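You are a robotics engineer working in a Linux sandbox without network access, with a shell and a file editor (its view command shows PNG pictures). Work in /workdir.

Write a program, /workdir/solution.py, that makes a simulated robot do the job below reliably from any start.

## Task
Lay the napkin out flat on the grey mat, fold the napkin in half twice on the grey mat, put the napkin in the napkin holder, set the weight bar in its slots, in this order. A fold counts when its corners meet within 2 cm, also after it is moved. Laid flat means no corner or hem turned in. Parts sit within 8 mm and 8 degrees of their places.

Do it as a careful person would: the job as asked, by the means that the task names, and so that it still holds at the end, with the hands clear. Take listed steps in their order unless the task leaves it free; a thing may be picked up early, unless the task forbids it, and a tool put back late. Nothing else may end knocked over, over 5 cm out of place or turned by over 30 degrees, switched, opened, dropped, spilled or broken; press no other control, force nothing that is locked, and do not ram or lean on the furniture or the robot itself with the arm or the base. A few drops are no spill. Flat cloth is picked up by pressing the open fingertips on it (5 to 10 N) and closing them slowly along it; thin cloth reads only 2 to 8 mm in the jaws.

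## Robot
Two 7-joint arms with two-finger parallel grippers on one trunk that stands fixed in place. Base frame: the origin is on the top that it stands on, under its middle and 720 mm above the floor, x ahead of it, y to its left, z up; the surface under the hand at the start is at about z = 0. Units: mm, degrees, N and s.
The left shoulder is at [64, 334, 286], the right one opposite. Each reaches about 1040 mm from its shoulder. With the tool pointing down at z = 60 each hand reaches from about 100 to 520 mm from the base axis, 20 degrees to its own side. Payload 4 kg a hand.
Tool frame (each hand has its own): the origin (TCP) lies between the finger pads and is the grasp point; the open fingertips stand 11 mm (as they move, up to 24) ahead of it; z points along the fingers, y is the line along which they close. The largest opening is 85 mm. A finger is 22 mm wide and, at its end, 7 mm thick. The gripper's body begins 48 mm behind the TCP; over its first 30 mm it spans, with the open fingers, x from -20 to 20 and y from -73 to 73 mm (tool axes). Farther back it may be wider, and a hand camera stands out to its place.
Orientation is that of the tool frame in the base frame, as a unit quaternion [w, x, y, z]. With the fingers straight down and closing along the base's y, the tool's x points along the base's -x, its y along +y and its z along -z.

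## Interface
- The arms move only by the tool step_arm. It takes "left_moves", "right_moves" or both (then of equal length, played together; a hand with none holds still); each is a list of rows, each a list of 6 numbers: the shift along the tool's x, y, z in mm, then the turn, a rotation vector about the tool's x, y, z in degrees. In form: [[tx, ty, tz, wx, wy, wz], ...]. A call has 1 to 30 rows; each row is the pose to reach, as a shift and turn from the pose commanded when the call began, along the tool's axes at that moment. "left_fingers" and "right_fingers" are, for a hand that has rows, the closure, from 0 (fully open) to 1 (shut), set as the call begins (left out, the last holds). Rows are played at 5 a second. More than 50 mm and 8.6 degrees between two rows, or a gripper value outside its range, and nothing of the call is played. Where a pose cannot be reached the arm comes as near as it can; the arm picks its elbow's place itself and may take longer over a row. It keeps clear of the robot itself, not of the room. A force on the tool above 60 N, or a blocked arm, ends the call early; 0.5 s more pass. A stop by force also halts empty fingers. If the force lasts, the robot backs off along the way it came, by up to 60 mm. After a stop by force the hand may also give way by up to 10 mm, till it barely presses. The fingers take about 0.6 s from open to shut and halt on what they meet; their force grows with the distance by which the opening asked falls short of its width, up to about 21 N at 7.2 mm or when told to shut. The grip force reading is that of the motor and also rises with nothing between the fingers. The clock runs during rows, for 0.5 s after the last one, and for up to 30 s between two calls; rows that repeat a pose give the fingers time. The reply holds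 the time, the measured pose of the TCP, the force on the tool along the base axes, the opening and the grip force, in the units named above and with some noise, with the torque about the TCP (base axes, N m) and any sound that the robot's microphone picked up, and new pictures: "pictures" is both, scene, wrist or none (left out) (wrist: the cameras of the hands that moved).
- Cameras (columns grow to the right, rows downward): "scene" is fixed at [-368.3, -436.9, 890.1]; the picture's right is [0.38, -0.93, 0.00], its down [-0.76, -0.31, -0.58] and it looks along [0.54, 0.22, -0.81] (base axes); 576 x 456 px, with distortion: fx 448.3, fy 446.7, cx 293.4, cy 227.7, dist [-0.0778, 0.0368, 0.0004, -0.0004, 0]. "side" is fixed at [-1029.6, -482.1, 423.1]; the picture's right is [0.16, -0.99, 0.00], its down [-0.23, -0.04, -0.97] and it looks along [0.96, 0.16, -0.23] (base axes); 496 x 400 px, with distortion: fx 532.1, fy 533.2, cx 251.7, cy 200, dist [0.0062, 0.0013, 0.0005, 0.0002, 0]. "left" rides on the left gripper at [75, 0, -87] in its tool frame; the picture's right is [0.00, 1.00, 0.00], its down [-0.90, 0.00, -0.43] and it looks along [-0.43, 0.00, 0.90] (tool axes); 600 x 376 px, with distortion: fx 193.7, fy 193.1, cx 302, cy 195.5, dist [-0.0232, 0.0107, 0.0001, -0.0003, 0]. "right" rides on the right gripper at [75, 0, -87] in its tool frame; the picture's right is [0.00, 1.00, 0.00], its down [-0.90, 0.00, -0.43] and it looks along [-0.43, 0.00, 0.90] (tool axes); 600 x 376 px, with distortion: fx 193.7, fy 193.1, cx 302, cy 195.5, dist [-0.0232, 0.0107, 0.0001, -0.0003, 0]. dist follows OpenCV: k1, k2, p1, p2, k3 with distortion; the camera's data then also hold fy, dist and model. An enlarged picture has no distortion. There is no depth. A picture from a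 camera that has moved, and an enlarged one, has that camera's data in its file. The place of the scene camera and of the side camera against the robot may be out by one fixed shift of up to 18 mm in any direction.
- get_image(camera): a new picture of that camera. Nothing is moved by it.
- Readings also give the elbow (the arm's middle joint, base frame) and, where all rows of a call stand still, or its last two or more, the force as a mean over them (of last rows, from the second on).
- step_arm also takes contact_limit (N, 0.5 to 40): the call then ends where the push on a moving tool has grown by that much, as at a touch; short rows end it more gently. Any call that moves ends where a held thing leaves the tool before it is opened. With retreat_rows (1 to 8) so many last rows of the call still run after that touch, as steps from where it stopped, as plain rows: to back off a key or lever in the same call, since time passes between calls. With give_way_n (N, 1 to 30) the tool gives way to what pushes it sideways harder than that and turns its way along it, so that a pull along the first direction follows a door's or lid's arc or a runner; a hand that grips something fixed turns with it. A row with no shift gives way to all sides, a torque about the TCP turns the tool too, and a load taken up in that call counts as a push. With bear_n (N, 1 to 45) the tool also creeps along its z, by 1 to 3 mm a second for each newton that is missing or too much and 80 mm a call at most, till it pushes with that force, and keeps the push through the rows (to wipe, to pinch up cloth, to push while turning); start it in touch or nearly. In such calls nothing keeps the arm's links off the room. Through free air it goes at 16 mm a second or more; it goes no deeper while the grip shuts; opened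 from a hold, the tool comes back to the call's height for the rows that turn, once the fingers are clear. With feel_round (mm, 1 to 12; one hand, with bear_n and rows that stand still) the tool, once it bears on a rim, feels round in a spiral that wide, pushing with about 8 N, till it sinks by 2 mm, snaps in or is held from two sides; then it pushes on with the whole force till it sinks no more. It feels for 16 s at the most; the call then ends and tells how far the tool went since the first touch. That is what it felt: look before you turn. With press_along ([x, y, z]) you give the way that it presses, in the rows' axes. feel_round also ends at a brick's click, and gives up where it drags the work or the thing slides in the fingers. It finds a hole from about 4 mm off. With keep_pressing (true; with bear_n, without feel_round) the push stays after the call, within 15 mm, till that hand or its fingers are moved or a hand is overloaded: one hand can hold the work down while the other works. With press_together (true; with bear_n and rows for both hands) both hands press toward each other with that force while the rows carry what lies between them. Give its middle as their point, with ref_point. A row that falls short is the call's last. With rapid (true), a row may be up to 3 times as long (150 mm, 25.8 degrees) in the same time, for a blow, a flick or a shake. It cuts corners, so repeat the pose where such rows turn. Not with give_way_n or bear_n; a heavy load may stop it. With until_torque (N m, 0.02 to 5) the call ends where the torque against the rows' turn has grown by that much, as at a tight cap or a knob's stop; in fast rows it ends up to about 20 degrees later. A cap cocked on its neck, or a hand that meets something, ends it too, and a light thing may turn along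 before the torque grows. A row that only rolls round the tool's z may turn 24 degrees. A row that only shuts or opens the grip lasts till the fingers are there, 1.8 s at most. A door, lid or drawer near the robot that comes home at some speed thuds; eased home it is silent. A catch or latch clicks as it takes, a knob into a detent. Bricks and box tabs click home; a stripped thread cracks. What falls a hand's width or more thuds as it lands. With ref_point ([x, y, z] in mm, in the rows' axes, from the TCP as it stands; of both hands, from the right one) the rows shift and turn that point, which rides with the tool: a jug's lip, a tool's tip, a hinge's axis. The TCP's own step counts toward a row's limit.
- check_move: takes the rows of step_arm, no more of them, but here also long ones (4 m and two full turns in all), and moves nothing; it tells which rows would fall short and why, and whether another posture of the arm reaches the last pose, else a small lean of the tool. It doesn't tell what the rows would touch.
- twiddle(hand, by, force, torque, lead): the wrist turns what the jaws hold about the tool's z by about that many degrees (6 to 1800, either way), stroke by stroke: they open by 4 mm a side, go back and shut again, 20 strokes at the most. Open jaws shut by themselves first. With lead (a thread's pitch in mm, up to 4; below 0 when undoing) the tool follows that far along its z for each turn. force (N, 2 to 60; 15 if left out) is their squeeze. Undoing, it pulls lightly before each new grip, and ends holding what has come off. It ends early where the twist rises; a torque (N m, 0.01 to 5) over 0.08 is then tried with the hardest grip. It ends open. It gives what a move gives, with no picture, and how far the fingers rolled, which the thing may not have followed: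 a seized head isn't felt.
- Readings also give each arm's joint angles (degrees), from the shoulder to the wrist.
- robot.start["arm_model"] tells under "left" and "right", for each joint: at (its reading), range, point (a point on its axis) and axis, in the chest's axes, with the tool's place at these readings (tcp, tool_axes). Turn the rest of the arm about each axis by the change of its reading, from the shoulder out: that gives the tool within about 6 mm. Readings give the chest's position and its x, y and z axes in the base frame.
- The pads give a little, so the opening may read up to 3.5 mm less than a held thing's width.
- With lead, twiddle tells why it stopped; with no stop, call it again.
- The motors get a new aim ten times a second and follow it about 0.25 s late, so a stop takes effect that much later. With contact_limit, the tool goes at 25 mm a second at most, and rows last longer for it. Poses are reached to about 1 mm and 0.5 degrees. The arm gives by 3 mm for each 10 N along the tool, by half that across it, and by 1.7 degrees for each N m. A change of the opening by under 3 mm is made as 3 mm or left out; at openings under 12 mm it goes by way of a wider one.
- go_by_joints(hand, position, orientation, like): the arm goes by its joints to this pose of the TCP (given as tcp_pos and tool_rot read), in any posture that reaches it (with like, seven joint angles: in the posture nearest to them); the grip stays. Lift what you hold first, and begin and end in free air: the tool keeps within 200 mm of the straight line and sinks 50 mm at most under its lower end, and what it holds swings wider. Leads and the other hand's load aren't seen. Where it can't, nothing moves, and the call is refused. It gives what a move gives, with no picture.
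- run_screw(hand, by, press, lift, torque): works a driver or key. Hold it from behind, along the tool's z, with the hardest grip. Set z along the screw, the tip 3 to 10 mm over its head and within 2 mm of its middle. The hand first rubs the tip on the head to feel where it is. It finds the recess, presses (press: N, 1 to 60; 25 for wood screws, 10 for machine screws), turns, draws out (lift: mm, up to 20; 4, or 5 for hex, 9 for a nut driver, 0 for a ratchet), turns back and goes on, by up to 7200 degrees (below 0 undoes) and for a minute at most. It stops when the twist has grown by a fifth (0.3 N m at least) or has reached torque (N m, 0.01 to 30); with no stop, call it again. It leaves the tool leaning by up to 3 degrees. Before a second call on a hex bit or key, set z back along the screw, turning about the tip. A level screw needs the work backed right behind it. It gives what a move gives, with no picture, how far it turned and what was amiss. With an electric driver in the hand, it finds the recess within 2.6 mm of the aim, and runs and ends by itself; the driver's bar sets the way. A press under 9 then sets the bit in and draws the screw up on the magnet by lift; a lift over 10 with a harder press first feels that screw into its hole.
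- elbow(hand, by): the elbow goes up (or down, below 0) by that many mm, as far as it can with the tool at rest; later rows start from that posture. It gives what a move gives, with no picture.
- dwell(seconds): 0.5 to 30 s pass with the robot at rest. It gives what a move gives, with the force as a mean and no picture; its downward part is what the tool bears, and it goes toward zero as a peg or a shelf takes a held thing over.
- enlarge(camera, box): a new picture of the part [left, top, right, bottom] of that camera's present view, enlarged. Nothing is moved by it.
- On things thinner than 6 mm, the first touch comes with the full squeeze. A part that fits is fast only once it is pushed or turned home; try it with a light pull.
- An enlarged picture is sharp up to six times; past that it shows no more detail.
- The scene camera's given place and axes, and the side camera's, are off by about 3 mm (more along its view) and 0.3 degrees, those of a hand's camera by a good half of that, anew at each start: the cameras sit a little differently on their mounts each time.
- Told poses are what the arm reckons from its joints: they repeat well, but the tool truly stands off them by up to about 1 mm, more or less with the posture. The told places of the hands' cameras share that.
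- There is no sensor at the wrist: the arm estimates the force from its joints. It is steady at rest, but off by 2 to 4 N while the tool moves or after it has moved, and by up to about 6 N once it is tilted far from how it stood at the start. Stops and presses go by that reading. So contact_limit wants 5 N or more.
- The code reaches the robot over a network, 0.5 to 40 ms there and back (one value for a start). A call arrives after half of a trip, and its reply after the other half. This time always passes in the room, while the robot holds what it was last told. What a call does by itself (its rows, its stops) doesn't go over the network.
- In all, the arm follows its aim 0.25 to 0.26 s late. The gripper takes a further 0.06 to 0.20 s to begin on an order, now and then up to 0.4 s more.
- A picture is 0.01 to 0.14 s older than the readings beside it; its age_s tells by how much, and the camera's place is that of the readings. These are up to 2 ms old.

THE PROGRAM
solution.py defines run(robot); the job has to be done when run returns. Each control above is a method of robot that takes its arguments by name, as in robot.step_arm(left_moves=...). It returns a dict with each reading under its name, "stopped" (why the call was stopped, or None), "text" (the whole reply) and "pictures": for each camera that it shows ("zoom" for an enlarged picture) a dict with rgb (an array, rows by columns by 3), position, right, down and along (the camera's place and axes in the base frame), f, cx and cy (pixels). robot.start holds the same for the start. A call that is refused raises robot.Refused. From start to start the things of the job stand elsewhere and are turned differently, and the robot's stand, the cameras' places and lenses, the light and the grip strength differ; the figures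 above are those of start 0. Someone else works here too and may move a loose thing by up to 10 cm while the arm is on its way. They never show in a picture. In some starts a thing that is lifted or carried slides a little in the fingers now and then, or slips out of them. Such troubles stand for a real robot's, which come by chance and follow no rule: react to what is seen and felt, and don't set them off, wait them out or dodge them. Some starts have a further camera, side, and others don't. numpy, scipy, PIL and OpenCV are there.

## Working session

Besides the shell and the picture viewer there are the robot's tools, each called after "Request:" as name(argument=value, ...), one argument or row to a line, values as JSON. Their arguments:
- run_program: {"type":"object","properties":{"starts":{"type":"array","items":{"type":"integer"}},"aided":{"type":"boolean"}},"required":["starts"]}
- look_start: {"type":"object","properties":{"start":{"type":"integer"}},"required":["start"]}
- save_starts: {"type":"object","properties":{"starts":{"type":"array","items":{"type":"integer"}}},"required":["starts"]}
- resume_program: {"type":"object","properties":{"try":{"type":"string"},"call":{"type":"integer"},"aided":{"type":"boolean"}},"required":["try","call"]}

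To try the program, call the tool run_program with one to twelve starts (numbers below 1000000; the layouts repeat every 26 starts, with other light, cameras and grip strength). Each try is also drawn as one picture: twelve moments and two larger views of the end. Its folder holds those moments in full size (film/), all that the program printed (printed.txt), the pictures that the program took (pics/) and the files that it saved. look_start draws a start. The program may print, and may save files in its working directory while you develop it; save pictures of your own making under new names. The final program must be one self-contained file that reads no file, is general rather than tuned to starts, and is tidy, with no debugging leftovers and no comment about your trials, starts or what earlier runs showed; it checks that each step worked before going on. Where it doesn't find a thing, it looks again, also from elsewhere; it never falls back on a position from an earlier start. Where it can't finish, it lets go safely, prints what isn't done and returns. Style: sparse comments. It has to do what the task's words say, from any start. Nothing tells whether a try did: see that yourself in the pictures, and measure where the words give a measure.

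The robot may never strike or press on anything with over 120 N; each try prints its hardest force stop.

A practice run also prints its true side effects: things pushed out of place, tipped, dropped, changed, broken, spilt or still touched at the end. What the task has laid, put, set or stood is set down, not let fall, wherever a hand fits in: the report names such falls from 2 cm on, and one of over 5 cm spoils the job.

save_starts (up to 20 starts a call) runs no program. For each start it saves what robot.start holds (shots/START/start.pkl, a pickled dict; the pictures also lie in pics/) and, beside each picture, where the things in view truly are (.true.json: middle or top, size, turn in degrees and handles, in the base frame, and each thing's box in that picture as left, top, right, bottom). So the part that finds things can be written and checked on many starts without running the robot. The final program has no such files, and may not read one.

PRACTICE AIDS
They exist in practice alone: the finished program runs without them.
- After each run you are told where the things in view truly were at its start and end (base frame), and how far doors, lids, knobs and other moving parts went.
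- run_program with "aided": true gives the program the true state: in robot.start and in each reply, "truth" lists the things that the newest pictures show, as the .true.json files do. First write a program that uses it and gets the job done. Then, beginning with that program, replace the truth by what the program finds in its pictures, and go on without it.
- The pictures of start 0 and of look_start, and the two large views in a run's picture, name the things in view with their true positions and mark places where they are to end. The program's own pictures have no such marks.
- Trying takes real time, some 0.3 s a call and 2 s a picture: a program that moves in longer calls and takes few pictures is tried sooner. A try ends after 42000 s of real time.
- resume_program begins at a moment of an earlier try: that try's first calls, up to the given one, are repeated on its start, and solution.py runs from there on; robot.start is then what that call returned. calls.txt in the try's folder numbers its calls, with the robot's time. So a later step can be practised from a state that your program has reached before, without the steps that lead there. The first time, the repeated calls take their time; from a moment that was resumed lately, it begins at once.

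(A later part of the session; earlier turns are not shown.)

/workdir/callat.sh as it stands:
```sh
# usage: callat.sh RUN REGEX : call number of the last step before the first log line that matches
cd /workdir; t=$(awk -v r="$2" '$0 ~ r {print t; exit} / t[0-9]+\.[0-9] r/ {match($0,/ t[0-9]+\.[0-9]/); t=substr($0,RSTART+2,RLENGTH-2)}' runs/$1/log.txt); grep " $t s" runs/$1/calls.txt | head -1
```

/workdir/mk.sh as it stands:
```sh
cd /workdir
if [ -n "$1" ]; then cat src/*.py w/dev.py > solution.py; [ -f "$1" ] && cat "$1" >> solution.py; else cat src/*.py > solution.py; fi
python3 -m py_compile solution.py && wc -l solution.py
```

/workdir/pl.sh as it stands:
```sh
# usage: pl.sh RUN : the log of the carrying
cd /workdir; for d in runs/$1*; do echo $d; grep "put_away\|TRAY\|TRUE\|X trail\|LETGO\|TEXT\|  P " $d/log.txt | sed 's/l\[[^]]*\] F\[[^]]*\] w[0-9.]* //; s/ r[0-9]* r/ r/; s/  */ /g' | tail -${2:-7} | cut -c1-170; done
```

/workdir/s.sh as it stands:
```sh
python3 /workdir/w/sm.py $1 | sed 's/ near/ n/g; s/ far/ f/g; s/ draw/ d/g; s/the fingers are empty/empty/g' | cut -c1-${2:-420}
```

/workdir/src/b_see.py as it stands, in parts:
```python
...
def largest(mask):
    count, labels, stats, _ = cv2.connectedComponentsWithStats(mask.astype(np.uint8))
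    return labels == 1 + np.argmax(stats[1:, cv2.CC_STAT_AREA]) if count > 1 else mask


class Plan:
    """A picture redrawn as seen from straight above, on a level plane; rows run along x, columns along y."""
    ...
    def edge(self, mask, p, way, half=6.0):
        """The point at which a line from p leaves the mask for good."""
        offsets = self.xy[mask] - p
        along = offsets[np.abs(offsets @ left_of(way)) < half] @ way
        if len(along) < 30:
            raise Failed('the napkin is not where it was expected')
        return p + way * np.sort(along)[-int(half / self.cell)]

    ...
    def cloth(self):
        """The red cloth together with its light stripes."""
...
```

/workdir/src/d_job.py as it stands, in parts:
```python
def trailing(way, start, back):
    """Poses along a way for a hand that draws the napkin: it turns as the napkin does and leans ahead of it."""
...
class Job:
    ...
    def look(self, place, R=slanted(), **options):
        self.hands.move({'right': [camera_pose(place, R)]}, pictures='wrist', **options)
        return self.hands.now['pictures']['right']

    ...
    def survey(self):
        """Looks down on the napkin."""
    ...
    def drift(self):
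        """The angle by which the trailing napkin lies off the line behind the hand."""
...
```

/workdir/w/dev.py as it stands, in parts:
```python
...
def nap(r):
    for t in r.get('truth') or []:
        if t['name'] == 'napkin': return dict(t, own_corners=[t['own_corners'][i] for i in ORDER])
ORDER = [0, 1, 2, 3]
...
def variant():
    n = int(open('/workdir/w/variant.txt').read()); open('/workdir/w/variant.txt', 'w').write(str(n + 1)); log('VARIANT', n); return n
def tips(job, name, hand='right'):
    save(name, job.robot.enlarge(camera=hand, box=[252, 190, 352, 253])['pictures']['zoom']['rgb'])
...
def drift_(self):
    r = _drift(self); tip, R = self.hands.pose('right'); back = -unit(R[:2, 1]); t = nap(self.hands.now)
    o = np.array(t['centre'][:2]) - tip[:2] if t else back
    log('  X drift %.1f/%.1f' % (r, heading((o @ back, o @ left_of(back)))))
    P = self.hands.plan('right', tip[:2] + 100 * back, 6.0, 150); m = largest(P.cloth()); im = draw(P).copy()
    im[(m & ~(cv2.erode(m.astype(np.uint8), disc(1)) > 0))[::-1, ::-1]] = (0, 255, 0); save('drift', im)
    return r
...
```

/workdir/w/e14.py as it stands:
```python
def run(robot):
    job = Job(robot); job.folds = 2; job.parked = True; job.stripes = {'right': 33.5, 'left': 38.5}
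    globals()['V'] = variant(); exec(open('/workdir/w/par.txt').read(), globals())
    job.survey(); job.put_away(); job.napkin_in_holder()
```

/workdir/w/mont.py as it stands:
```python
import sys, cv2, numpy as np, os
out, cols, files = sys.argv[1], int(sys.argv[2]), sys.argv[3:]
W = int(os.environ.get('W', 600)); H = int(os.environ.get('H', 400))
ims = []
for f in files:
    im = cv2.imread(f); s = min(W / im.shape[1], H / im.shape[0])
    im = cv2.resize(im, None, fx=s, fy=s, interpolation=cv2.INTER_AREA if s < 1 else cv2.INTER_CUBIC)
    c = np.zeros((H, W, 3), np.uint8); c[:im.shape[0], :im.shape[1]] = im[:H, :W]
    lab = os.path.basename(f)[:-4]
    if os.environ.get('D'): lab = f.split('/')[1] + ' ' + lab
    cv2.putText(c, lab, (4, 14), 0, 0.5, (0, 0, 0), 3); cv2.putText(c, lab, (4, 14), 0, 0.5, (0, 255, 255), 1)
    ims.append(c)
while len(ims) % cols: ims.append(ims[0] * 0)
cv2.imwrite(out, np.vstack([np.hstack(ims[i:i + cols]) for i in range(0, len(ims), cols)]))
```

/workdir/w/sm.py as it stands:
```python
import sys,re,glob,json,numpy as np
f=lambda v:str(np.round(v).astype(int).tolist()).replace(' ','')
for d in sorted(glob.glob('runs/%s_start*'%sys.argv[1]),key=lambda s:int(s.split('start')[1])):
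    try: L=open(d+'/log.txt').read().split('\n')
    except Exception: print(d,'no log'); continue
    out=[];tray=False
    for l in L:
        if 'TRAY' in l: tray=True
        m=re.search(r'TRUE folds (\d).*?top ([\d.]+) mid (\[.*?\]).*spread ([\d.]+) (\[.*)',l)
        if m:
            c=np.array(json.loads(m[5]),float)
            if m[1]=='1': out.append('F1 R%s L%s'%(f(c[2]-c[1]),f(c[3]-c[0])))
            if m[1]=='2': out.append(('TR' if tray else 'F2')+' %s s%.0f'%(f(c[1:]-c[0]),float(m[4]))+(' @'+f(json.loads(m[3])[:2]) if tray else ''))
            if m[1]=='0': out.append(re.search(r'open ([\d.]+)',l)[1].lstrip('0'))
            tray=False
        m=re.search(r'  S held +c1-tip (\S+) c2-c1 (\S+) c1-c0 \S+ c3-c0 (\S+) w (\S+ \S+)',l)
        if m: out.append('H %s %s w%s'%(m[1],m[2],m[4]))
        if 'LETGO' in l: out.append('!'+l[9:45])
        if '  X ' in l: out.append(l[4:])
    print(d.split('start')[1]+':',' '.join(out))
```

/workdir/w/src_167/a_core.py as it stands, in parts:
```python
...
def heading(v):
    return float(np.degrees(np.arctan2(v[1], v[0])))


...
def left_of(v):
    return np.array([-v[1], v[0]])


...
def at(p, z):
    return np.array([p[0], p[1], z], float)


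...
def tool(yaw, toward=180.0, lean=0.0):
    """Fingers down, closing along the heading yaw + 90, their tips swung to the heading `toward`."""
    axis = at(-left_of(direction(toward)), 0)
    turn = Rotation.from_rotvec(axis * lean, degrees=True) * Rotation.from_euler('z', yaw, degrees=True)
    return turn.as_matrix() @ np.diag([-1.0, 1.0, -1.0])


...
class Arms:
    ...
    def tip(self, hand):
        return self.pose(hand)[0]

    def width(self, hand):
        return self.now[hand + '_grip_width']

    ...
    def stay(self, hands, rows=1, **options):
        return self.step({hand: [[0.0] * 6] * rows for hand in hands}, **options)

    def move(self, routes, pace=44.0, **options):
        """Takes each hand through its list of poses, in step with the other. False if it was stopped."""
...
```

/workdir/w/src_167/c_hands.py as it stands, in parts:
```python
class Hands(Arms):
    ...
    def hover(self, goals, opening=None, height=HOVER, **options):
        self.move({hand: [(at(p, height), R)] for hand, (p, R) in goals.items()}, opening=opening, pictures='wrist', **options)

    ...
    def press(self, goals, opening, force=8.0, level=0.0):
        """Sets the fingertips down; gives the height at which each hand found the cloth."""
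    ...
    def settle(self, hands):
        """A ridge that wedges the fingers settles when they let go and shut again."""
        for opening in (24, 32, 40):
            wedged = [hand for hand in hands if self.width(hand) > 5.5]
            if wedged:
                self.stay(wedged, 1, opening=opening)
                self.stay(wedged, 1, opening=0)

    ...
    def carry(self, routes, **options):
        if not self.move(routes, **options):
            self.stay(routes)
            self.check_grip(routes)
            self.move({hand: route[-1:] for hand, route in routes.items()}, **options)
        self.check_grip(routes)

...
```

Request:
run_program(
  starts=[76,77,78,79,80,81,82,83,84,85,86,87],
  aided=true,
)

```text
start 76: the program ran to its end; ended at 381 s after 186 calls; force stops 0; side effects: none; picture: runs/168_start76/film.png
truly, at the start (base frame, mm): napkin middle [266.0, -130.0, 12.0], its own corners [[101.0, -7.0, 1.0], [161.0, -273.0, 1.0], [314.0, -282.0, 11.0], [296.0, -13.0, 34.0]], 52% lying open; grey mat top [182.0, -180.0, 0.0], turned -90.0 degrees; napkin holder top [100.0, -580.0, 4.0], turned -90.0 degrees; weight bar middle [294.0, -608.0, 17.0], turned -114.0 degrees; napkin holder middle [100.0, -580.0, 21.0], turned -90.0 degrees
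truly, at the end (base frame, mm): napkin middle [104.0, -585.0, 8.0], its own corners [[192.0, -672.0, 5.0], [188.0, -678.0, 8.0], [193.0, -681.0, 8.0], [190.0, -681.0, 5.0]], 26% lying open; grey mat top [182.0, -180.0, 0.0], turned -90.0 degrees; napkin holder top [100.0, -580.0, 4.0], turned -90.0 degrees; weight bar middle [99.0, -581.0, 35.0], turned -90.0 degrees; napkin holder middle [100.0, -580.0, 21.0], turned -90.0 degrees
the weight bar is not in the fingers

start 77: the program ran to its end; ended at 373 s after 185 calls; force stops 0; side effects: none; picture: runs/168_start77/film.png
truly, at the start (base frame, mm): napkin middle [247.0, -68.0, 10.0], its own corners [[165.0, 106.0, 1.0], [92.0, -159.0, 2.0], [211.0, -177.0, 2.0], [344.0, 56.0, 4.0]], 53% lying open; grey mat top [182.0, -180.0, 0.0], turned -90.0 degrees; napkin holder top [100.0, -580.0, 4.0], turned -90.0 degrees; weight bar middle [290.0, -459.0, 17.0], turned -103.0 degrees
truly, at the end (base frame, mm): napkin middle [125.0, -570.0, 12.0], its own corners [[242.0, -628.0, 34.0], [183.0, -627.0, 8.0], [233.0, -614.0, 47.0], [246.0, -630.0, 38.0]], 26% lying open; grey mat top [182.0, -180.0, 0.0], turned -90.0 degrees; napkin holder top [100.0, -580.0, 4.0], turned -90.0 degrees; weight bar middle [99.0, -583.0, 35.0], turned -90.0 degrees; napkin holder middle [100.0, -580.0, 21.0], turned -90.0 degrees
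the fingers are empty
the fingers are empty

start 78: the program ran to its end; ended at 408 s after 203 calls; force stops 0; side effects: none; picture: runs/168_start78/film.png
truly, at the start (base frame, mm): napkin middle [184.0, -89.0, 10.0], its own corners [[99.0, 96.0, 8.0], [20.0, -163.0, 1.0], [156.0, -241.0, 4.0], [326.0, 29.0, 2.0]], 57% lying open; grey mat top [182.0, -180.0, 0.0], turned -90.0 degrees; napkin holder top [100.0, -580.0, 4.0], turned -90.0 degrees; weight bar middle [299.0, -519.0, 17.0], turned -112.0 degrees; napkin holder middle [100.0, -580.0, 21.0], turned -90.0 degrees
truly, at the end (base frame, mm): napkin middle [102.0, -572.0, 8.0], its own corners [[196.0, -661.0, 5.0], [189.0, -653.0, 12.0], [194.0, -657.0, 12.0], [199.0, -665.0, 5.0]], 26% lying open; grey mat top [182.0, -180.0, 0.0], turned -90.0 degrees; napkin holder top [100.0, -580.0, 4.0], turned -90.0 degrees; weight bar middle [100.0, -580.0, 35.0], turned -90.0 degrees; napkin holder middle [100.0, -580.0, 21.0], turned -90.0 degrees
the fingers are empty

start 79: the program ran to its end; ended at 371 s after 180 calls; force stops 0; side effects: none; picture: runs/168_start79/film.png
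truly, at the start (base frame, mm): napkin middle [239.0, -159.0, 11.0], its own corners [[129.0, 10.0, 8.0], [87.0, -256.0, 1.0], [210.0, -273.0, 13.0], [341.0, -21.0, 1.0]], 53% lying open; grey mat top [182.0, -180.0, 0.0], turned -90.0 degrees; napkin holder top [100.0, -580.0, 4.0], turned -90.0 degrees; weight bar middle [267.0, -630.0, 17.0], turned 90.0 degrees; napkin holder middle [100.0, -580.0, 21.0], turned -90.0 degrees
truly, at the end (base frame, mm): napkin middle [116.0, -574.0, 8.0], its own corners [[210.0, -666.0, 5.0], [201.0, -660.0, 9.0], [211.0, -645.0, 11.0], [210.0, -667.0, 6.0]], 27% lying open; grey mat top [182.0, -180.0, 0.0], turned -90.0 degrees; napkin holder top [100.0, -580.0, 4.0], turned -90.0 degrees; weight bar middle [100.0, -581.0, 35.0], turned 90.0 degrees; napkin holder middle [100.0, -580.0, 21.0], turned -90.0 degrees
the weight bar is not in the fingers

start 80: the program ran to its end; ended at 362 s after 177 calls; force stops 0; side effects: none; picture: runs/168_start80/film.png
truly, at the start (base frame, mm): napkin middle [209.0, -63.0, 10.0], its own corners [[65.0, 79.0, 1.0], [72.0, -196.0, 1.0], [211.0, -198.0, 12.0], [352.0, 112.0, 24.0]], 56% lying open; grey mat top [182.0, -180.0, 0.0], turned -90.0 degrees; napkin holder top [100.0, -580.0, 4.0], turned -90.0 degrees; weight bar middle [273.0, -563.0, 17.0], turned -83.0 degrees; napkin holder middle [100.0, -580.0, 21.0], turned -90.0 degrees
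truly, at the end (base frame, mm): napkin middle [106.0, -582.0, 8.0], its own corners [[194.0, -667.0, 5.0], [189.0, -676.0, 8.0], [192.0, -679.0, 7.0], [193.0, -675.0, 5.0]], 26% lying open; grey mat top [182.0, -180.0, 0.0], turned -90.0 degrees; napkin holder top [100.0, -580.0, 4.0], turned -90.0 degrees; weight bar middle [101.0, -579.0, 35.0], turned -90.0 degrees; napkin holder middle [100.0, -580.0, 21.0], turned -90.0 degrees
the weight bar is not in the fingers

start 81: the program ran to its end; ended at 497 s after 255 calls; force stops 0; side effects: none; picture: runs/168_start81/film.png
truly, at the start (base frame, mm): napkin middle [221.0, -142.0, 11.0], its own corners [[81.0, -4.0, 1.0], [103.0, -277.0, 1.0], [221.0, -274.0, 2.0], [278.0, 8.0, 2.0]], 53% lying open; grey mat top [182.0, -180.0, 0.0], turned -90.0 degrees; napkin holder top [100.0, -580.0, 4.0], turned -90.0 degrees; weight bar middle [293.0, -529.0, 17.0], turned -82.0 degrees; napkin holder middle [100.0, -580.0, 21.0], turned -90.0 degrees
truly, at the end (base frame, mm): napkin middle [100.0, -581.0, 8.0], its own corners [[188.0, -673.0, 5.0], [184.0, -670.0, 8.0], [184.0, -673.0, 8.0], [191.0, -673.0, 6.0]], 26% lying open; grey mat top [182.0, -180.0, 0.0], turned -90.0 degrees; napkin holder top [100.0, -580.0, 4.0], turned -90.0 degrees; weight bar middle [99.0, -582.0, 35.0], turned -90.0 degrees; napkin holder middle [100.0, -580.0, 21.0], turned -90.0 degrees
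the weight bar is not in the fingers
the fingers are empty
the fingers are empty
the fingers are empty
the fingers are empty
the fingers are empty

start 82: the program ran to its end; ended at 387 s after 194 calls; force stops 0; side effects: none; picture: runs/168_start82/film.png
truly, at the start (base frame, mm): napkin middle [215.0, -120.0, 10.0], its own corners [[74.0, 35.0, 1.0], [73.0, -244.0, 1.0], [212.0, -250.0, 13.0], [299.0, 17.0, 2.0]], 57% lying open; grey mat top [182.0, -180.0, 0.0], turned -90.0 degrees; napkin holder top [100.0, -580.0, 4.0], turned -90.0 degrees; weight bar middle [283.0, -641.0, 17.0], turned 79.0 degrees; napkin holder middle [100.0, -580.0, 21.0], turned -90.0 degrees
truly, at the end (base frame, mm): napkin middle [99.0, -575.0, 8.0], its own corners [[191.0, -659.0, 5.0], [188.0, -659.0, 11.0], [198.0, -659.0, 10.0], [191.0, -669.0, 5.0]], 26% lying open; grey mat top [182.0, -180.0, 0.0], turned -90.0 degrees; napkin holder top [100.0, -580.0, 4.0], turned -90.0 degrees; weight bar middle [100.0, -580.0, 35.0], turned 90.0 degrees; napkin holder middle [100.0, -580.0, 21.0], turned -90.0 degrees

start 83: the program ran to its end; ended at 577 s after 377 calls; force stops 0; side effects: none; picture: runs/168_start83/film.png
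truly, at the start (base frame, mm): napkin middle [235.0, -65.0, 12.0], its own corners [[85.0, 71.0, 14.0], [97.0, -201.0, 1.0], [256.0, -192.0, 2.0], [367.0, 108.0, 3.0]], 56% lying open; grey mat top [182.0, -130.0, 0.0], turned -90.0 degrees; napkin holder top [100.0, -530.0, 4.0], turned -90.0 degrees; weight bar middle [296.0, -474.0, 17.0], turned -77.0 degrees; napkin holder middle [100.0, -530.0, 21.0], turned -90.0 degrees
truly, at the end (base frame, mm): napkin middle [96.0, -524.0, 8.0], its own corners [[195.0, -611.0, 5.0], [175.0, -606.0, 11.0], [193.0, -605.0, 12.0], [197.0, -613.0, 5.0]], 26% lying open; grey mat top [182.0, -130.0, 0.0], turned -90.0 degrees; napkin holder top [100.0, -530.0, 4.0], turned -90.0 degrees; weight bar middle [600.0, -570.0, 17.0], turned 90.0 degrees; napkin holder middle [100.0, -530.0, 21.0], turned -90.0 degrees; fittings case leaflet middle [404.0, -430.0, -172.0], turned -90.0 degrees
an arm could not reach its place
an arm could not reach its place
an arm could not reach its place
an arm could not reach its place
an arm could not reach its place
an arm could not reach its place
an arm could not reach its place
an arm could not reach its place
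an arm could not reach its place
an arm could not reach its place
an arm could not reach its place
an arm could not reach its place
an arm could not reach its place
an arm could not reach its place
an arm could not reach its place
an arm could not reach its place
an arm could not reach its place
an arm could not reach its place
an arm could not reach its place
an arm could not reach its place
an arm could not reach its place
an arm could not reach its place
an arm could not reach its place
an arm could not reach its place
an arm could not reach its place
an arm could not reach its place
an arm could not reach its place
an arm could not reach its place
an arm could not reach its place
an arm could not reach its place
an arm could not reach its place
an arm could not reach its place
an arm could not reach its place
an arm could not reach its place
an arm could not reach its place
an arm could not reach its place
an arm could not reach its place
an arm could not reach its place
an arm could not reach its place
an arm could not reach its place
an arm could not reach its place
an arm could not reach its place
an arm could not reach its place
an arm could not reach its place
an arm could not reach its place
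an arm could not reach its place
an arm could not reach its place
an arm could not reach its place
an arm could not reach its place
an arm could not reach its place
an arm could not reach its place
an arm could not reach its place
an arm could not reach its place
an arm could not reach its place
an arm could not reach its place
an arm could not reach its place
an arm could not reach its place
an arm could not reach its place
an arm could not reach its place
an arm could not reach its place
an arm could not reach its place
an arm could not reach its place
an arm could not reach its place
Not done: put it in the holder; set the weight bar in its slots

start 84: the program ran to its end; ended at 388 s after 191 calls; force stops 0; side effects: none; picture: runs/168_start84/film.png
truly, at the start (base frame, mm): napkin middle [223.0, -140.0, 10.0], its own corners [[77.0, 4.0, 1.0], [87.0, -268.0, 1.0], [228.0, -286.0, 1.0], [293.0, 24.0, 1.0]], 55% lying open; grey mat top [182.0, -180.0, 0.0], turned -90.0 degrees; napkin holder top [100.0, -580.0, 4.0], turned -90.0 degrees; weight bar middle [298.0, -495.0, 17.0], turned -94.0 degrees
truly, at the end (base frame, mm): napkin middle [100.0, -583.0, 8.0], its own corners [[190.0, -671.0, 5.0], [178.0, -672.0, 11.0], [186.0, -673.0, 11.0], [189.0, -679.0, 5.0]], 27% lying open; grey mat top [182.0, -180.0, 0.0], turned -90.0 degrees; napkin holder top [100.0, -580.0, 4.0], turned -90.0 degrees; weight bar middle [100.0, -580.0, 35.0], turned -90.0 degrees; napkin holder middle [100.0, -580.0, 21.0], turned -90.0 degrees
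the weight bar is not in the fingers

start 85: the program ran to its end; ended at 340 s after 166 calls; force stops 0; side effects: none; picture: runs/168_start85/film.png
truly, at the start (base frame, mm): napkin middle [267.0, -108.0, 11.0], its own corners [[80.0, -24.0, 1.0], [197.0, -272.0, 1.0], [341.0, -230.0, 4.0], [317.0, 104.0, 4.0]], 58% lying open; grey mat top [182.0, -180.0, 0.0], turned -90.0 degrees; napkin holder top [100.0, -580.0, 4.0], turned -90.0 degrees; weight bar middle [271.0, -450.0, 17.0], turned -79.0 degrees; napkin holder middle [100.0, -580.0, 21.0], turned -90.0 degrees
truly, at the end (base frame, mm): napkin middle [96.0, -578.0, 8.0], its own corners [[196.0, -663.0, 5.0], [187.0, -652.0, 11.0], [192.0, -659.0, 11.0], [197.0, -665.0, 5.0]], 26% lying open; grey mat top [182.0, -180.0, 0.0], turned -90.0 degrees; napkin holder top [100.0, -580.0, 4.0], turned -90.0 degrees; weight bar middle [99.0, -582.0, 35.0], turned -90.0 degrees; napkin holder middle [100.0, -580.0, 21.0], turned -90.0 degrees
the fingers are empty

start 86: the program ran to its end; ended at 342 s after 167 calls; force stops 0; side effects: none; picture: runs/168_start86/film.png
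truly, at the start (base frame, mm): napkin middle [208.0, -118.0, 11.0], its own corners [[108.0, 52.0, 1.0], [57.0, -217.0, 1.0], [187.0, -249.0, 6.0], [298.0, 14.0, 1.0]], 52% lying open; grey mat top [182.0, -180.0, 0.0], turned -90.0 degrees; napkin holder top [100.0, -580.0, 4.0], turned -90.0 degrees; weight bar middle [275.0, -477.0, 17.0], turned -91.0 degrees
truly, at the end (base frame, mm): napkin middle [95.0, -582.0, 8.0], its own corners [[189.0, -669.0, 5.0], [182.0, -666.0, 11.0], [188.0, -668.0, 10.0], [190.0, -675.0, 5.0]], 26% lying open; grey mat top [182.0, -180.0, 0.0], turned -90.0 degrees; napkin holder top [100.0, -580.0, 4.0], turned -90.0 degrees; weight bar middle [99.0, -582.0, 35.0], turned -90.0 degrees; napkin holder middle [100.0, -580.0, 21.0], turned -90.0 degrees

start 87: the program ran to its end; ended at 355 s after 175 calls; force stops 0; side effects: none; picture: runs/168_start87/film.png
truly, at the start (base frame, mm): napkin middle [263.0, -126.0, 12.0], its own corners [[169.0, 49.0, 1.0], [106.0, -214.0, 1.0], [229.0, -245.0, 19.0], [394.0, 11.0, 32.0]], 51% lying open; grey mat top [182.0, -180.0, 0.0], turned -90.0 degrees; napkin holder top [100.0, -580.0, 4.0], turned -90.0 degrees; weight bar middle [274.0, -534.0, 17.0], turned -89.0 degrees; napkin holder middle [100.0, -580.0, 21.0], turned -90.0 degrees
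truly, at the end (base frame, mm): napkin middle [122.0, -580.0, 9.0], its own corners [[214.0, -665.0, 12.0], [204.0, -661.0, 11.0], [213.0, -662.0, 19.0], [214.0, -668.0, 20.0]], 25% lying open; grey mat top [182.0, -180.0, 0.0], turned -90.0 degrees; napkin holder top [100.0, -580.0, 4.0], turned -90.0 degrees; weight bar middle [100.0, -580.0, 35.0], turned -90.0 degrees; napkin holder middle [100.0, -580.0, 21.0], turned -90.0 degrees
```

```bash
cd /workdir && sh s.sh 168 380; D=1 W=215 H=215 python3 w/mont.py w/m0.png 6 $(for d in runs/168_start*; do ls $d/s*_tray.png | tail -1; done)
```

```text
76: .52 !the weight bar is not in the fingers .52 .52 d .8 n .99 .98 .98 F1 R[10,5,-2] L[8,4,-2] H [18,-19,17] [-1,-1,2] w2.0 2.0 F2 [[7,-3,5],[5,11,4],[8,1,1]] s14 drift -4.6/-5.6 drift 1.7/-1.2 TR [[-20,-10,4],[-2,-10,5],[-2,-9,0]] s23 @[102,-585] TR [[-7,-8,4],[1,-9,3],[-2,-9,0]] s11 @[104,-585] TR [[-4,-6,3],[1,-9,3],[-2,-9,0]] s10 @[104,-585] BAR False [299.0,-607.0,17.0] 
77: .53 !empty .53 .53 d .74 n 1.0 .97 .98 F1 R[9,6,-2] L[5,4,-1] H [14,-16,16] [1,0,1] w1.9 1.9 F2 [[-3,-4,7],[-1,0,5],[6,1,0]] s12 drift 14.6/11.9 drift 0.0/6.4 TR [[-60,0,-22],[-6,12,11],[3,-2,4]] s68 @[125,-570] BAR False [294.0,-604.0,17.0] -90.0 0 hold [3.1,-0.9] !empty BAR True [99.0,-583.0,35.0] -90.0 0 hold [1.5,0.3]
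78: .57 !empty .57 .57 d .84 n 1.0 .98 .98 F1 R[7,7,-2] L[2,4,0] H [15,-17,16] [0,0,1] w1.9 1.9 F2 [[-4,-4,10],[-3,-1,7],[4,3,0]] s15 drift 9.4/9.2 drift 5.2/17.0 TR [[-17,6,8],[-2,5,9],[3,-4,0]] s24 @[101,-573] TR [[-7,8,7],[-2,4,7],[3,-4,0]] s17 @[102,-572] BAR False [303.0,-605.0,17.0] -86.0 0 hold [0.3,-0.5] BAR False [302.0,-605.0,17.0] -91.0 0 hold [0.3,-0.5] BAR True [10
79: .53 !the weight bar is not in the fingers .53 .53 d .76 n 1.0 .96 .97 F1 R[14,12,-5] L[-3,10,0] H [18,-20,20] [-20,-4,3] w1.9 1.9 F2 [[1,-15,2],[-17,-4,7],[2,-3,0]] s22 drift 3.4/3.6 drift 13.4/12.6 TR [[-39,-5,1],[-4,20,9],[-2,-1,0]] s44 @[110,-575] TR [[-13,3,2],[1,21,6],[0,-1,1]] s23 @[115,-575] TR [[-9,6,4],[1,21,6],[0,-1,1]] s23 @[116,-575] BAR False [298.0,-604.0,17.0
80: .56 .56 d .69 n 1.0 .98 .99 F1 R[8,5,-2] L[6,5,-2] H [20,-19,18] [-1,-2,3] w2.0 2.0 F2 [[6,1,6],[9,8,4],[6,3,1]] s13 drift -4.3/-5.3 drift 1.6/-0.5 TR [[-17,-11,4],[-2,-12,4],[-1,-8,0]] s21 @[104,-582] TR [[-5,-9,3],[-2,-12,2],[-1,-8,0]] s12 @[106,-582] !the weight bar is not in the fingers BAR False [300.0,-607.0,17.0] -90.0 0 hold [-0.5,1.1] BAR True [101.0,-579.0,35.0] -
81: .53 !the weight bar is not in the fingers .53 !empty .53 !empty .53 !empty .53 .53 d .75 n 1.0 .97 .97 F1 R[10,11,-3] L[-2,9,0] H [20,-18,17] [2,3,-2] w2.2 2.5 F2 [[1,6,5],[4,4,3],[1,8,0]] s8 drift 3.7/4.1 drift 7.6/9.3 TR [[-4,3,4],[-4,0,3],[3,0,1]] s8 @[100,-581] !empty BAR False [299.0,-605.0,17.0] -89.0 0 hold [1.1,0.3] BAR False [295.0,-605.0,17.0] -87.0 0 hold [1.1,-0
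82: .57 .57 d .81 n 1.0 .98 .99 F1 R[6,2,-1] L[10,0,-4] H [18,-16,15] [-2,-3,3] w2.1 2.1 F2 [[10,-10,5],[8,3,4],[11,-1,0]] s15 drift 7.0/8.1 drift 10.9/13.2 TR [[-20,-8,3],[-1,-4,5],[-1,-10,0]] s22 @[95,-575] TR [[-20,-9,3],[-1,-4,5],[-1,-10,0]] s22 @[95,-575] TR [[-20,-9,3],[-1,-4,5],[-1,-10,0]] s22 @[95,-575] TR [[-8,-4,6],[5,0,6],[-1,-10,0]] s14 @[97,-575] TR [[-5,-3,6],[7,0
83: .56 .56 d .78 n 1.0 .97 .97 F1 R[10,9,-3] L[1,6,0] H [15,-18,16] [-1,-1,2] w2.0 2.0 F2 [[-5,-1,6],[-4,2,5],[3,4,0]] s11 drift 9.0/6.0 drift 0.0/13.9 !an arm could not reach its place !an arm could not reach its place TR [[-20,5,6],[-2,6,7],[2,-2,0]] s24 @[96,-524] !an arm could not reach its place TR [[-20,5,6],[-2,6,7],[2,-2,0]] s24 @[96,-524] !an arm could not reach its p
84: .55 .55 d .79 n 1.0 .97 .98 F1 R[7,7,-2] L[6,4,-2] H [23,-16,15] [-4,0,1] w2.0 2.0 F2 [[6,-1,10],[5,2,6],[8,0,0]] s12 drift 4.7/1.8 drift 8.6/5.2 TR [[-22,-2,6],[-5,-2,8],[-1,-8,0]] s23 @[99,-583] TR [[-12,-1,6],[-4,-2,6],[-1,-8,0]] s14 @[100,-583] BAR False [301.0,-605.0,17.0] -90.0 0 hold [-0.9,-0.1] !the weight bar is not in the fingers BAR False [300.0,-605.0,17.0] -90.
85: .58 .58 d .88 n 1.0 .98 .98 F1 R[12,8,-3] L[2,5,0] H [17,-17,17] [0,0,0] w2.0 2.0 F2 [[-1,-6,7],[0,-3,6],[2,2,1]] s10 drift 2.7/-0.2 drift 6.0/5.4 TR [[-21,8,6],[-4,4,8],[1,-2,0]] s25 @[95,-578] TR [[-9,11,6],[-4,4,6],[1,-2,0]] s18 @[96,-578] !empty BAR True [99.0,-582.0,35.0] -90.0 0 hold [5.1,-0.5]
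86: .52 .52 d .77 n 1.0 .98 .98 F1 R[11,5,-3] L[5,5,-1] H [15,-20,18] [-2,-3,3] w2.1 2.1 F2 [[2,-4,5],[1,3,3],[6,2,0]] s9 drift 4.2/3.7 drift 7.9/7.8 TR [[-17,0,6],[-1,1,6],[1,-6,0]] s20 @[94,-582] TR [[-7,3,6],[-1,1,5],[1,-6,0]] s14 @[95,-582] BAR False [300.0,-606.0,17.0] -90.0 0 hold [2.3,1.1] BAR True [99.0,-582.0,35.0] -90.0 0 hold [2.3,1.9]
87: .51 .51 d .72 n 1.0 .98 .98 F1 R[6,5,-2] L[1,5,0] H [18,-19,17] [-1,0,1] w2.0 2.0 F2 [[1,-6,9],[1,-2,6],[3,5,0]] s14 drift 9.9/8.1 drift 0.0/19.7 TR [[-30,13,-3],[-3,5,5],[0,-3,8]] s36 @[116,-578] TR [[-12,4,-2],[-1,3,7],[0,-3,7]] s17 @[121,-579] TR [[-10,4,-1],[-1,3,7],[0,-3,8]] s15 @[121,-580] BAR False [300.0,-605.0,17.0] -90.0 0 hold [1.1,0.3] BAR True [100.0,-580.0,35.
```

View /workdir/w/m0.png

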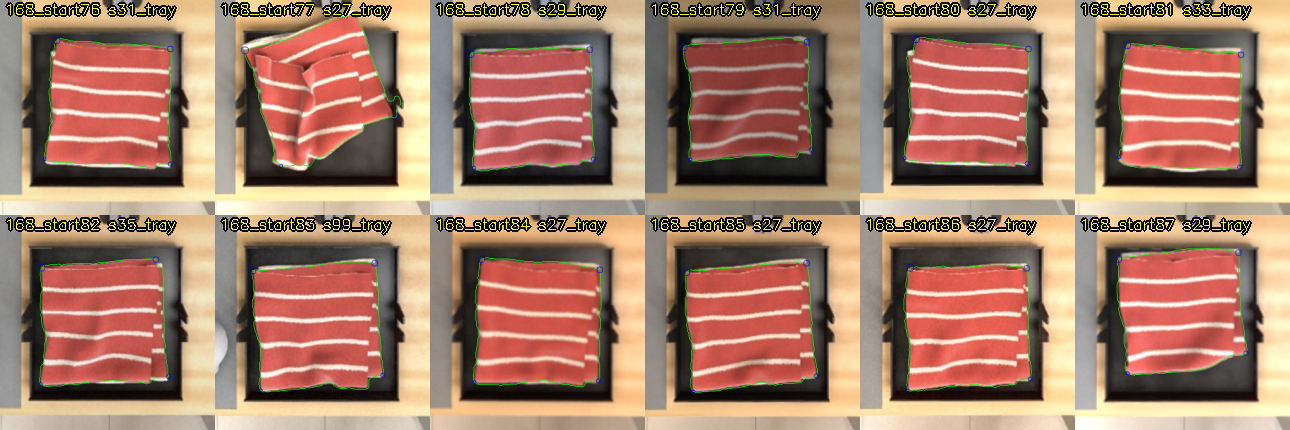

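```bash
cd /workdir && for n in 77 79 87 83; do echo $n; awk '/^hover/ {h=NR} /^put_away:/ && !s {s=NR} {a[NR]=$0} END {for (i=s+1;i<=s+24;i++) print a[i]}' runs/168_start$n/log.txt | grep "pinch\|put_away\|TEXT\|EDGE\|settle\|  P " | sed 's/l\[[^]]*\] F\[[^]]*\] w[0-9.]* //; s/ r[0-9]* r/ r/; s/  */ /g' | head -12 | cut -c1-200; done; D=1 W=215 H=215 python3 w/mont.py w/m0.png 6 $(for n in 76 77 78 79 83 87; do ls runs/168_start$n/s*_drift.png | head -1; done; for n in 76 77 78 79 83 87; do ls runs/168_start$n/s*_drift.png | tail -1; done)
```

```text
77
 EDGE [316. -17.] -94 [ 308.7 -115.7]
pinch:1 t258.4 r[311,-109,2] F[0,-2,8] w1.3 | [[408,63,1],[400,40,7],[405,61,9],[414,64,1]] 0.26 47.0
 P next_step run right -3.44 -3.00 6.3 1.3
put_away:23 t263.6 r[393,-650,29] F[-1,-2,0] w1.3 | [[421,-433,2],[417,-477,4],[414,-438,10],[425,-430,1]] 0.27 44.0
put_away:16 t267.4 r[264,-614,32] F[0,-1,-1] w1.3 | [[443,-595,1],[400,-628,5],[435,-593,10],[448,-597,1]] 0.2 64.0
put_away:11 t270.2 r[22,-579,28] F[1,0,1] w1.3 | [[244,-627,29],[184,-627,9],[240,-615,40],[248,-629,32]] 0.26 48.0
put_away:1 t271.4 r[22,-579,28] F[0,0,1] w38.4 | [[244,-627,31],[184,-627,9],[238,-615,42],[247,-629,35]] 0.26 42.0
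79
 EDGE [322. -20.] -89 [ 323.3 -113.3]
pinch:1 t257.0 r[326,-105,1] F[-1,-1,9] w1.5 | [[407,76,1],[411,51,4],[390,72,9],[408,73,1]] 0.26 43.0
 P next_step run right -3.21 -3.00 8.3 1.5
put_away:23 t262.2 r[396,-649,31] F[2,1,0] w1.5 | [[476,-467,1],[479,-501,4],[458,-472,11],[477,-469,1]] 0.26 48.0
put_away:15 t265.9 r[267,-594,32] F[1,0,0] w1.5 | [[453,-648,1],[420,-658,4],[445,-631,10],[451,-650,1]] 0.25 45.0
put_away:11 t268.8 r[22,-579,27] F[1,1,1] w1.5 | [[210,-666,5],[171,-671,7],[206,-646,15],[208,-667,6]] 0.26 46.0
put_away:1 t269.9 r[22,-579,27] F[1,0,0] w37.7 | [[210,-666,6],[171,-671,7],[206,-646,15],[208,-667,6]] 0.27 38.0
87
 EDGE [311. -20.] -94 [ 304.1 -115.4]
pinch:1 t243.1 r[306,-110,4] F[0,-2,14] w7.3 | [[403,62,1],[395,40,9],[400,59,12],[405,67,1]] 0.25 49.0
 P next_step run right -3.10 -3.00 8.4 7.3
settle:1 t244.9 r[306,-109,8] F[1,0,-1] w24.4 | [[403,62,1],[395,40,9],[400,58,12],[405,67,1]] 0.25 40.0
settle:1 t246.0 r[306,-109,8] F[1,0,-1] w1.5 | [[403,62,1],[392,36,8],[400,59,12],[405,67,1]] 0.25 38.0
put_away:23 t251.3 r[397,-651,24] F[0,1,-1] w1.5 | [[453,-449,1],[444,-483,5],[450,-454,13],[454,-444,1]] 0.26 43.0
put_away:16 t255.1 r[265,-614,32] F[1,-1,0] w1.5 | [[452,-646,1],[418,-644,5],[446,-644,11],[457,-646,1]] 0.24 41.0
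put_away:11 t257.9 r[23,-582,27] F[1,0,0] w1.5 | [[214,-665,13],[184,-652,9],[210,-660,17],[214,-668,20]] 0.25 44.0
put_away:1 t259.0 r[22,-582,28] F[1,0,-1] w37.6 | [[214,-665,12],[184,-652,9],[211,-660,17],[214,-668,20]] 0.25 38.0
83
 EDGE [307. -23.] -93 [ 301.6 -115.1]
pinch:1 t243.5 r[306,-106,4] F[3,1,14] w2.3 | [[403,59,1],[395,47,7],[398,59,8],[405,63,1]] 0.25 58.0
 P next_step run right -3.21 -3.00 7.1 2.3
put_away:22 t248.5 r[391,-603,29] F[0,0,1] w2.3 | [[457,-427,1],[451,-443,8],[451,-428,9],[458,-422,1]] 0.24 70.0
put_away:16 t252.4 r[264,-563,32] F[-1,3,2] w2.3 | [[435,-621,1],[418,-618,8],[432,-616,8],[439,-622,1]] 0.24 61.0
put_away:11 t255.2 r[22,-528,26] F[0,1,2] w2.3 | [[195,-611,5],[175,-606,11],[193,-605,12],[197,-613,5]] 0.24 72.0
put_away:1 t256.3 r[22,-528,26] F[0,2,2] w38.3 | [[195,-611,5],[175,-606,11],[193,-605,12],[197,-613,5]] 0.26 36.0
 TEXT right hand out of reach, approached as far as the arm can: row 4 (row 4: joint 1, 4 at its end (1 is at the shoulder); short by 7.0 mm and 3.0 degrees)
 TEXT right hand out of reach, approached as far as the arm can: row 1 (row 1: joint 1, 4 at its end (1 is at the shoulder); short by 13.0 mm and 5.0 degrees)
```

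View /workdir/w/m0.png

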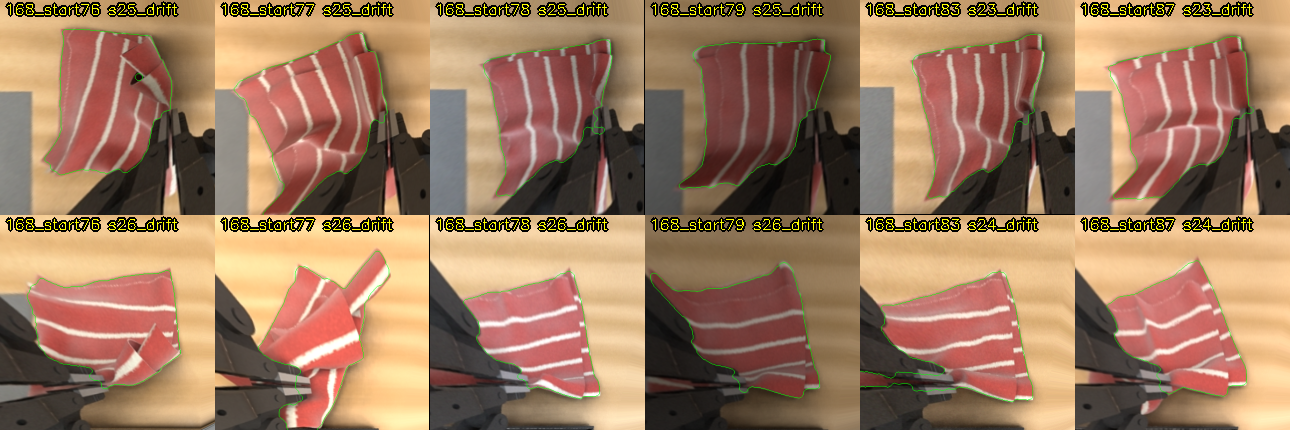

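```bash
cd /workdir && for n in 77 79 87 76; do sh callat.sh 168_start$n "TRUE folds 2"; done; cat > w/e15.py <<'E'

def run(robot):
    job = Job(robot); job.folds = 2; job.parked = True; job.stripes = {'right': 33.5, 'left': 38.5}
    V = variant(); G = dict(globals(), V=V); exec(open('/workdir/w/par.txt').read(), G)
    lean, bite, opening, force = G['PAR']
    hands = job.hands; cloth = job.survey(); inward = left_of(cloth.far)
    def show(tag):
        c = np.array(nap(hands.now)['own_corners'], float); print(tag, str((c[1:] - c[0]).astype(int).tolist()).replace(' ', ''), 'w', hands.width('right'), 'c0-tip', (c[0] - hands.tip('right')).astype(int)[:2], end='; ')
    hands.move({'right': [((380, -400, 200), tool(90))]})
    hands.hover({'right': (cloth.centre - 80 * inward, tool(heading(inward) + 90))}, opening, 110)
    print(G['PAR']); show('pre')
    plan = Plan(hands.now['pictures']['right'], cloth.centre - 170, cloth.centre + 170, 10.0, 1.0)
    grip = plan.edge(largest(plan.cloth()), cloth.centre, -inward, 10) + (bite - opening / 2) * inward
    goals = {'right': (grip, tool(heading(inward) + 90, heading(inward), lean))}
    hands.press(goals, opening, force)
    hands.stay(goals, 1, bear_n=force, opening=0, pictures='wrist'); show('pinch')
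    hands.settle(goals)
    tips(job, 'tips')
    way = [at(grip - 8 * inward, 22), at(grip - 45 * inward, 32), at(grip - 260 * inward, 32)]
    hands.carry({'right': list(trailing(way, grip, inward))}, pace=30, pictures='wrist'); show('trail')
    print('drift %.1f' % job.drift())
E
echo 'PAR = [(10,22,31,8.), (18,24,34,8.), (10,32,44,8.), (28,24,36,6.)][V % 4]' > w/par.txt; echo 0 > w/variant.txt; sh mk.sh w/e15.py
```

```text
125 236.4 s step_arm
121 231.3 s step_arm
113 220.9 s step_arm
124 240.3 s step_arm
1390 solution.py
```

Request:
resume_program(
  try="168_start77",
  call=125,
  aided=true,
)

```text
start 77: the program ran to its end; ended at 261 s after 11 calls; force stops 0; side effects: nh napkin is still touched; picture: runs/169_start77/film.png
truly, at the start (base frame, mm): napkin middle [247.0, -68.0, 10.0], its own corners [[165.0, 106.0, 1.0], [92.0, -159.0, 2.0], [211.0, -177.0, 2.0], [344.0, 56.0, 4.0]], 53% lying open; grey mat top [182.0, -180.0, 0.0], turned -90.0 degrees; napkin holder top [100.0, -580.0, 4.0], turned -90.0 degrees; weight bar middle [290.0, -459.0, 17.0], turned -103.0 degrees
truly, at the end (base frame, mm): napkin middle [284.0, -284.0, 8.0], its own corners [[364.0, -180.0, 1.0], [362.0, -216.0, 5.0], [360.0, -184.0, 11.0], [369.0, -178.0, 1.0]], 25% lying open; grey mat top [182.0, -180.0, 0.0], turned -90.0 degrees; napkin holder top [100.0, -580.0, 4.0], turned -90.0 degrees; weight bar middle [598.0, -571.0, 17.0], turned 90.0 degrees; napkin holder middle [100.0, -580.0, 21.0], turned -90.0 degrees; fittings case leaflet middle [404.0, -480.0, -172.0], turned -90.0 degrees
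(10, 22, 31, 8.0)
pre [[-3,-4,7],[-1,0,5],[6,1,0]] w 31.7 c0-tip [ 99 160]; pinch [[-6,-23,7],[-2,-3,9],[6,1,0]] w 1.6 c0-tip [ 98 170]; trail [[-2,-36,4],[-4,-4,10],[5,2,0]] w 1.6 c0-tip [ 73 188]; drift 12.4
```

Request:
resume_program(
  try="168_start77",
  call=125,
  aided=true,
)

```text
start 77: the program ran to its end; ended at 258 s after 11 calls; force stops 0; side effects: nh napkin is still touched; picture: runs/170_start77/film.png
truly, at the start (base frame, mm): napkin middle [247.0, -68.0, 10.0], its own corners [[165.0, 106.0, 1.0], [92.0, -159.0, 2.0], [211.0, -177.0, 2.0], [344.0, 56.0, 4.0]], 53% lying open; grey mat top [182.0, -180.0, 0.0], turned -90.0 degrees; napkin holder top [100.0, -580.0, 4.0], turned -90.0 degrees; weight bar middle [290.0, -459.0, 17.0], turned -103.0 degrees
truly, at the end (base frame, mm): napkin middle [287.0, -290.0, 7.0], its own corners [[374.0, -194.0, 1.0], [369.0, -217.0, 7.0], [373.0, -199.0, 9.0], [380.0, -195.0, 1.0]], 25% lying open; grey mat top [182.0, -180.0, 0.0], turned -90.0 degrees; napkin holder top [100.0, -580.0, 4.0], turned -90.0 degrees; weight bar middle [598.0, -571.0, 17.0], turned 90.0 degrees; napkin holder middle [100.0, -580.0, 21.0], turned -90.0 degrees; fittings case leaflet middle [404.0, -480.0, -172.0], turned -90.0 degrees
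(18, 24, 34, 8.0)
pre [[-3,-4,7],[-1,0,5],[6,1,0]] w 34.4 c0-tip [ 98 161]; pinch [[-5,-18,7],[-2,-3,7],[6,1,0]] w 3.2 c0-tip [ 97 169]; trail [[-5,-23,6],[-1,-5,8],[6,-1,0]] w 1.9 c0-tip [ 84 175]; drift 9.5
```

Request:
resume_program(
  try="168_start77",
  call=125,
  aided=true,
)

```text
start 77: the program ran to its end; ended at 261 s after 12 calls; force stops 0; side effects: nh napkin is still touched; picture: runs/171_start77/film.png
truly, at the start (base frame, mm): napkin middle [247.0, -68.0, 10.0], its own corners [[165.0, 106.0, 1.0], [92.0, -159.0, 2.0], [211.0, -177.0, 2.0], [344.0, 56.0, 4.0]], 53% lying open; grey mat top [182.0, -180.0, 0.0], turned -90.0 degrees; napkin holder top [100.0, -580.0, 4.0], turned -90.0 degrees; weight bar middle [290.0, -459.0, 17.0], turned -103.0 degrees
truly, at the end (base frame, mm): napkin middle [285.0, -291.0, 8.0], its own corners [[374.0, -198.0, 1.0], [370.0, -218.0, 7.0], [373.0, -201.0, 8.0], [380.0, -198.0, 1.0]], 25% lying open; grey mat top [182.0, -180.0, 0.0], turned -90.0 degrees; napkin holder top [100.0, -580.0, 4.0], turned -90.0 degrees; weight bar middle [598.0, -571.0, 17.0], turned 90.0 degrees; napkin holder middle [100.0, -580.0, 21.0], turned -90.0 degrees; fittings case leaflet middle [404.0, -480.0, -172.0], turned -90.0 degrees
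(10, 32, 44, 8.0)
pre [[-3,-4,7],[-1,0,5],[6,1,0]] w 44.8 c0-tip [ 97 162]; pinch [[-4,-18,6],[0,-2,6],[7,0,0]] w 1.9 c0-tip [ 96 165]; trail [[-4,-20,6],[-1,-3,7],[6,0,0]] w 1.9 c0-tip [ 87 169]; drift 8.6
```

Request:
resume_program(
  try="168_start77",
  call=125,
  aided=true,
)

```text
start 77: the program ran to its end; ended at 263 s after 14 calls; force stops 0; side effects: nh napkin is still touched; picture: runs/172_start77/film.png
truly, at the start (base frame, mm): napkin middle [247.0, -68.0, 10.0], its own corners [[165.0, 106.0, 1.0], [92.0, -159.0, 2.0], [211.0, -177.0, 2.0], [344.0, 56.0, 4.0]], 53% lying open; grey mat top [182.0, -180.0, 0.0], turned -90.0 degrees; napkin holder top [100.0, -580.0, 4.0], turned -90.0 degrees; weight bar middle [290.0, -459.0, 17.0], turned -103.0 degrees
truly, at the end (base frame, mm): napkin middle [293.0, -293.0, 8.0], its own corners [[386.0, -204.0, 1.0], [384.0, -226.0, 7.0], [385.0, -207.0, 8.0], [392.0, -203.0, 1.0]], 26% lying open; grey mat top [182.0, -180.0, 0.0], turned -90.0 degrees; napkin holder top [100.0, -580.0, 4.0], turned -90.0 degrees; weight bar middle [598.0, -571.0, 17.0], turned 90.0 degrees; napkin holder middle [100.0, -580.0, 21.0], turned -90.0 degrees; fittings case leaflet middle [404.0, -480.0, -172.0], turned -90.0 degrees
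(28, 24, 36, 6.0)
pre [[-3,-4,7],[-1,0,5],[6,1,0]] w 36.5 c0-tip [ 99 161]; pinch [[-6,-14,7],[-1,-2,7],[6,1,0]] w 10.4 c0-tip [ 98 169]; trail [[-2,-22,6],[-1,-3,7],[6,1,0]] w 1.9 c0-tip [ 95 166]; drift 5.2
```

```bash
cd /workdir && D=1 W=300 H=210 python3 w/mont.py w/m0.png 4 runs/{169,170,171,172}_start77/s*_tips.png runs/{169,170,171,172}_start77/s*_drift.png
```

```text
(no output)
```

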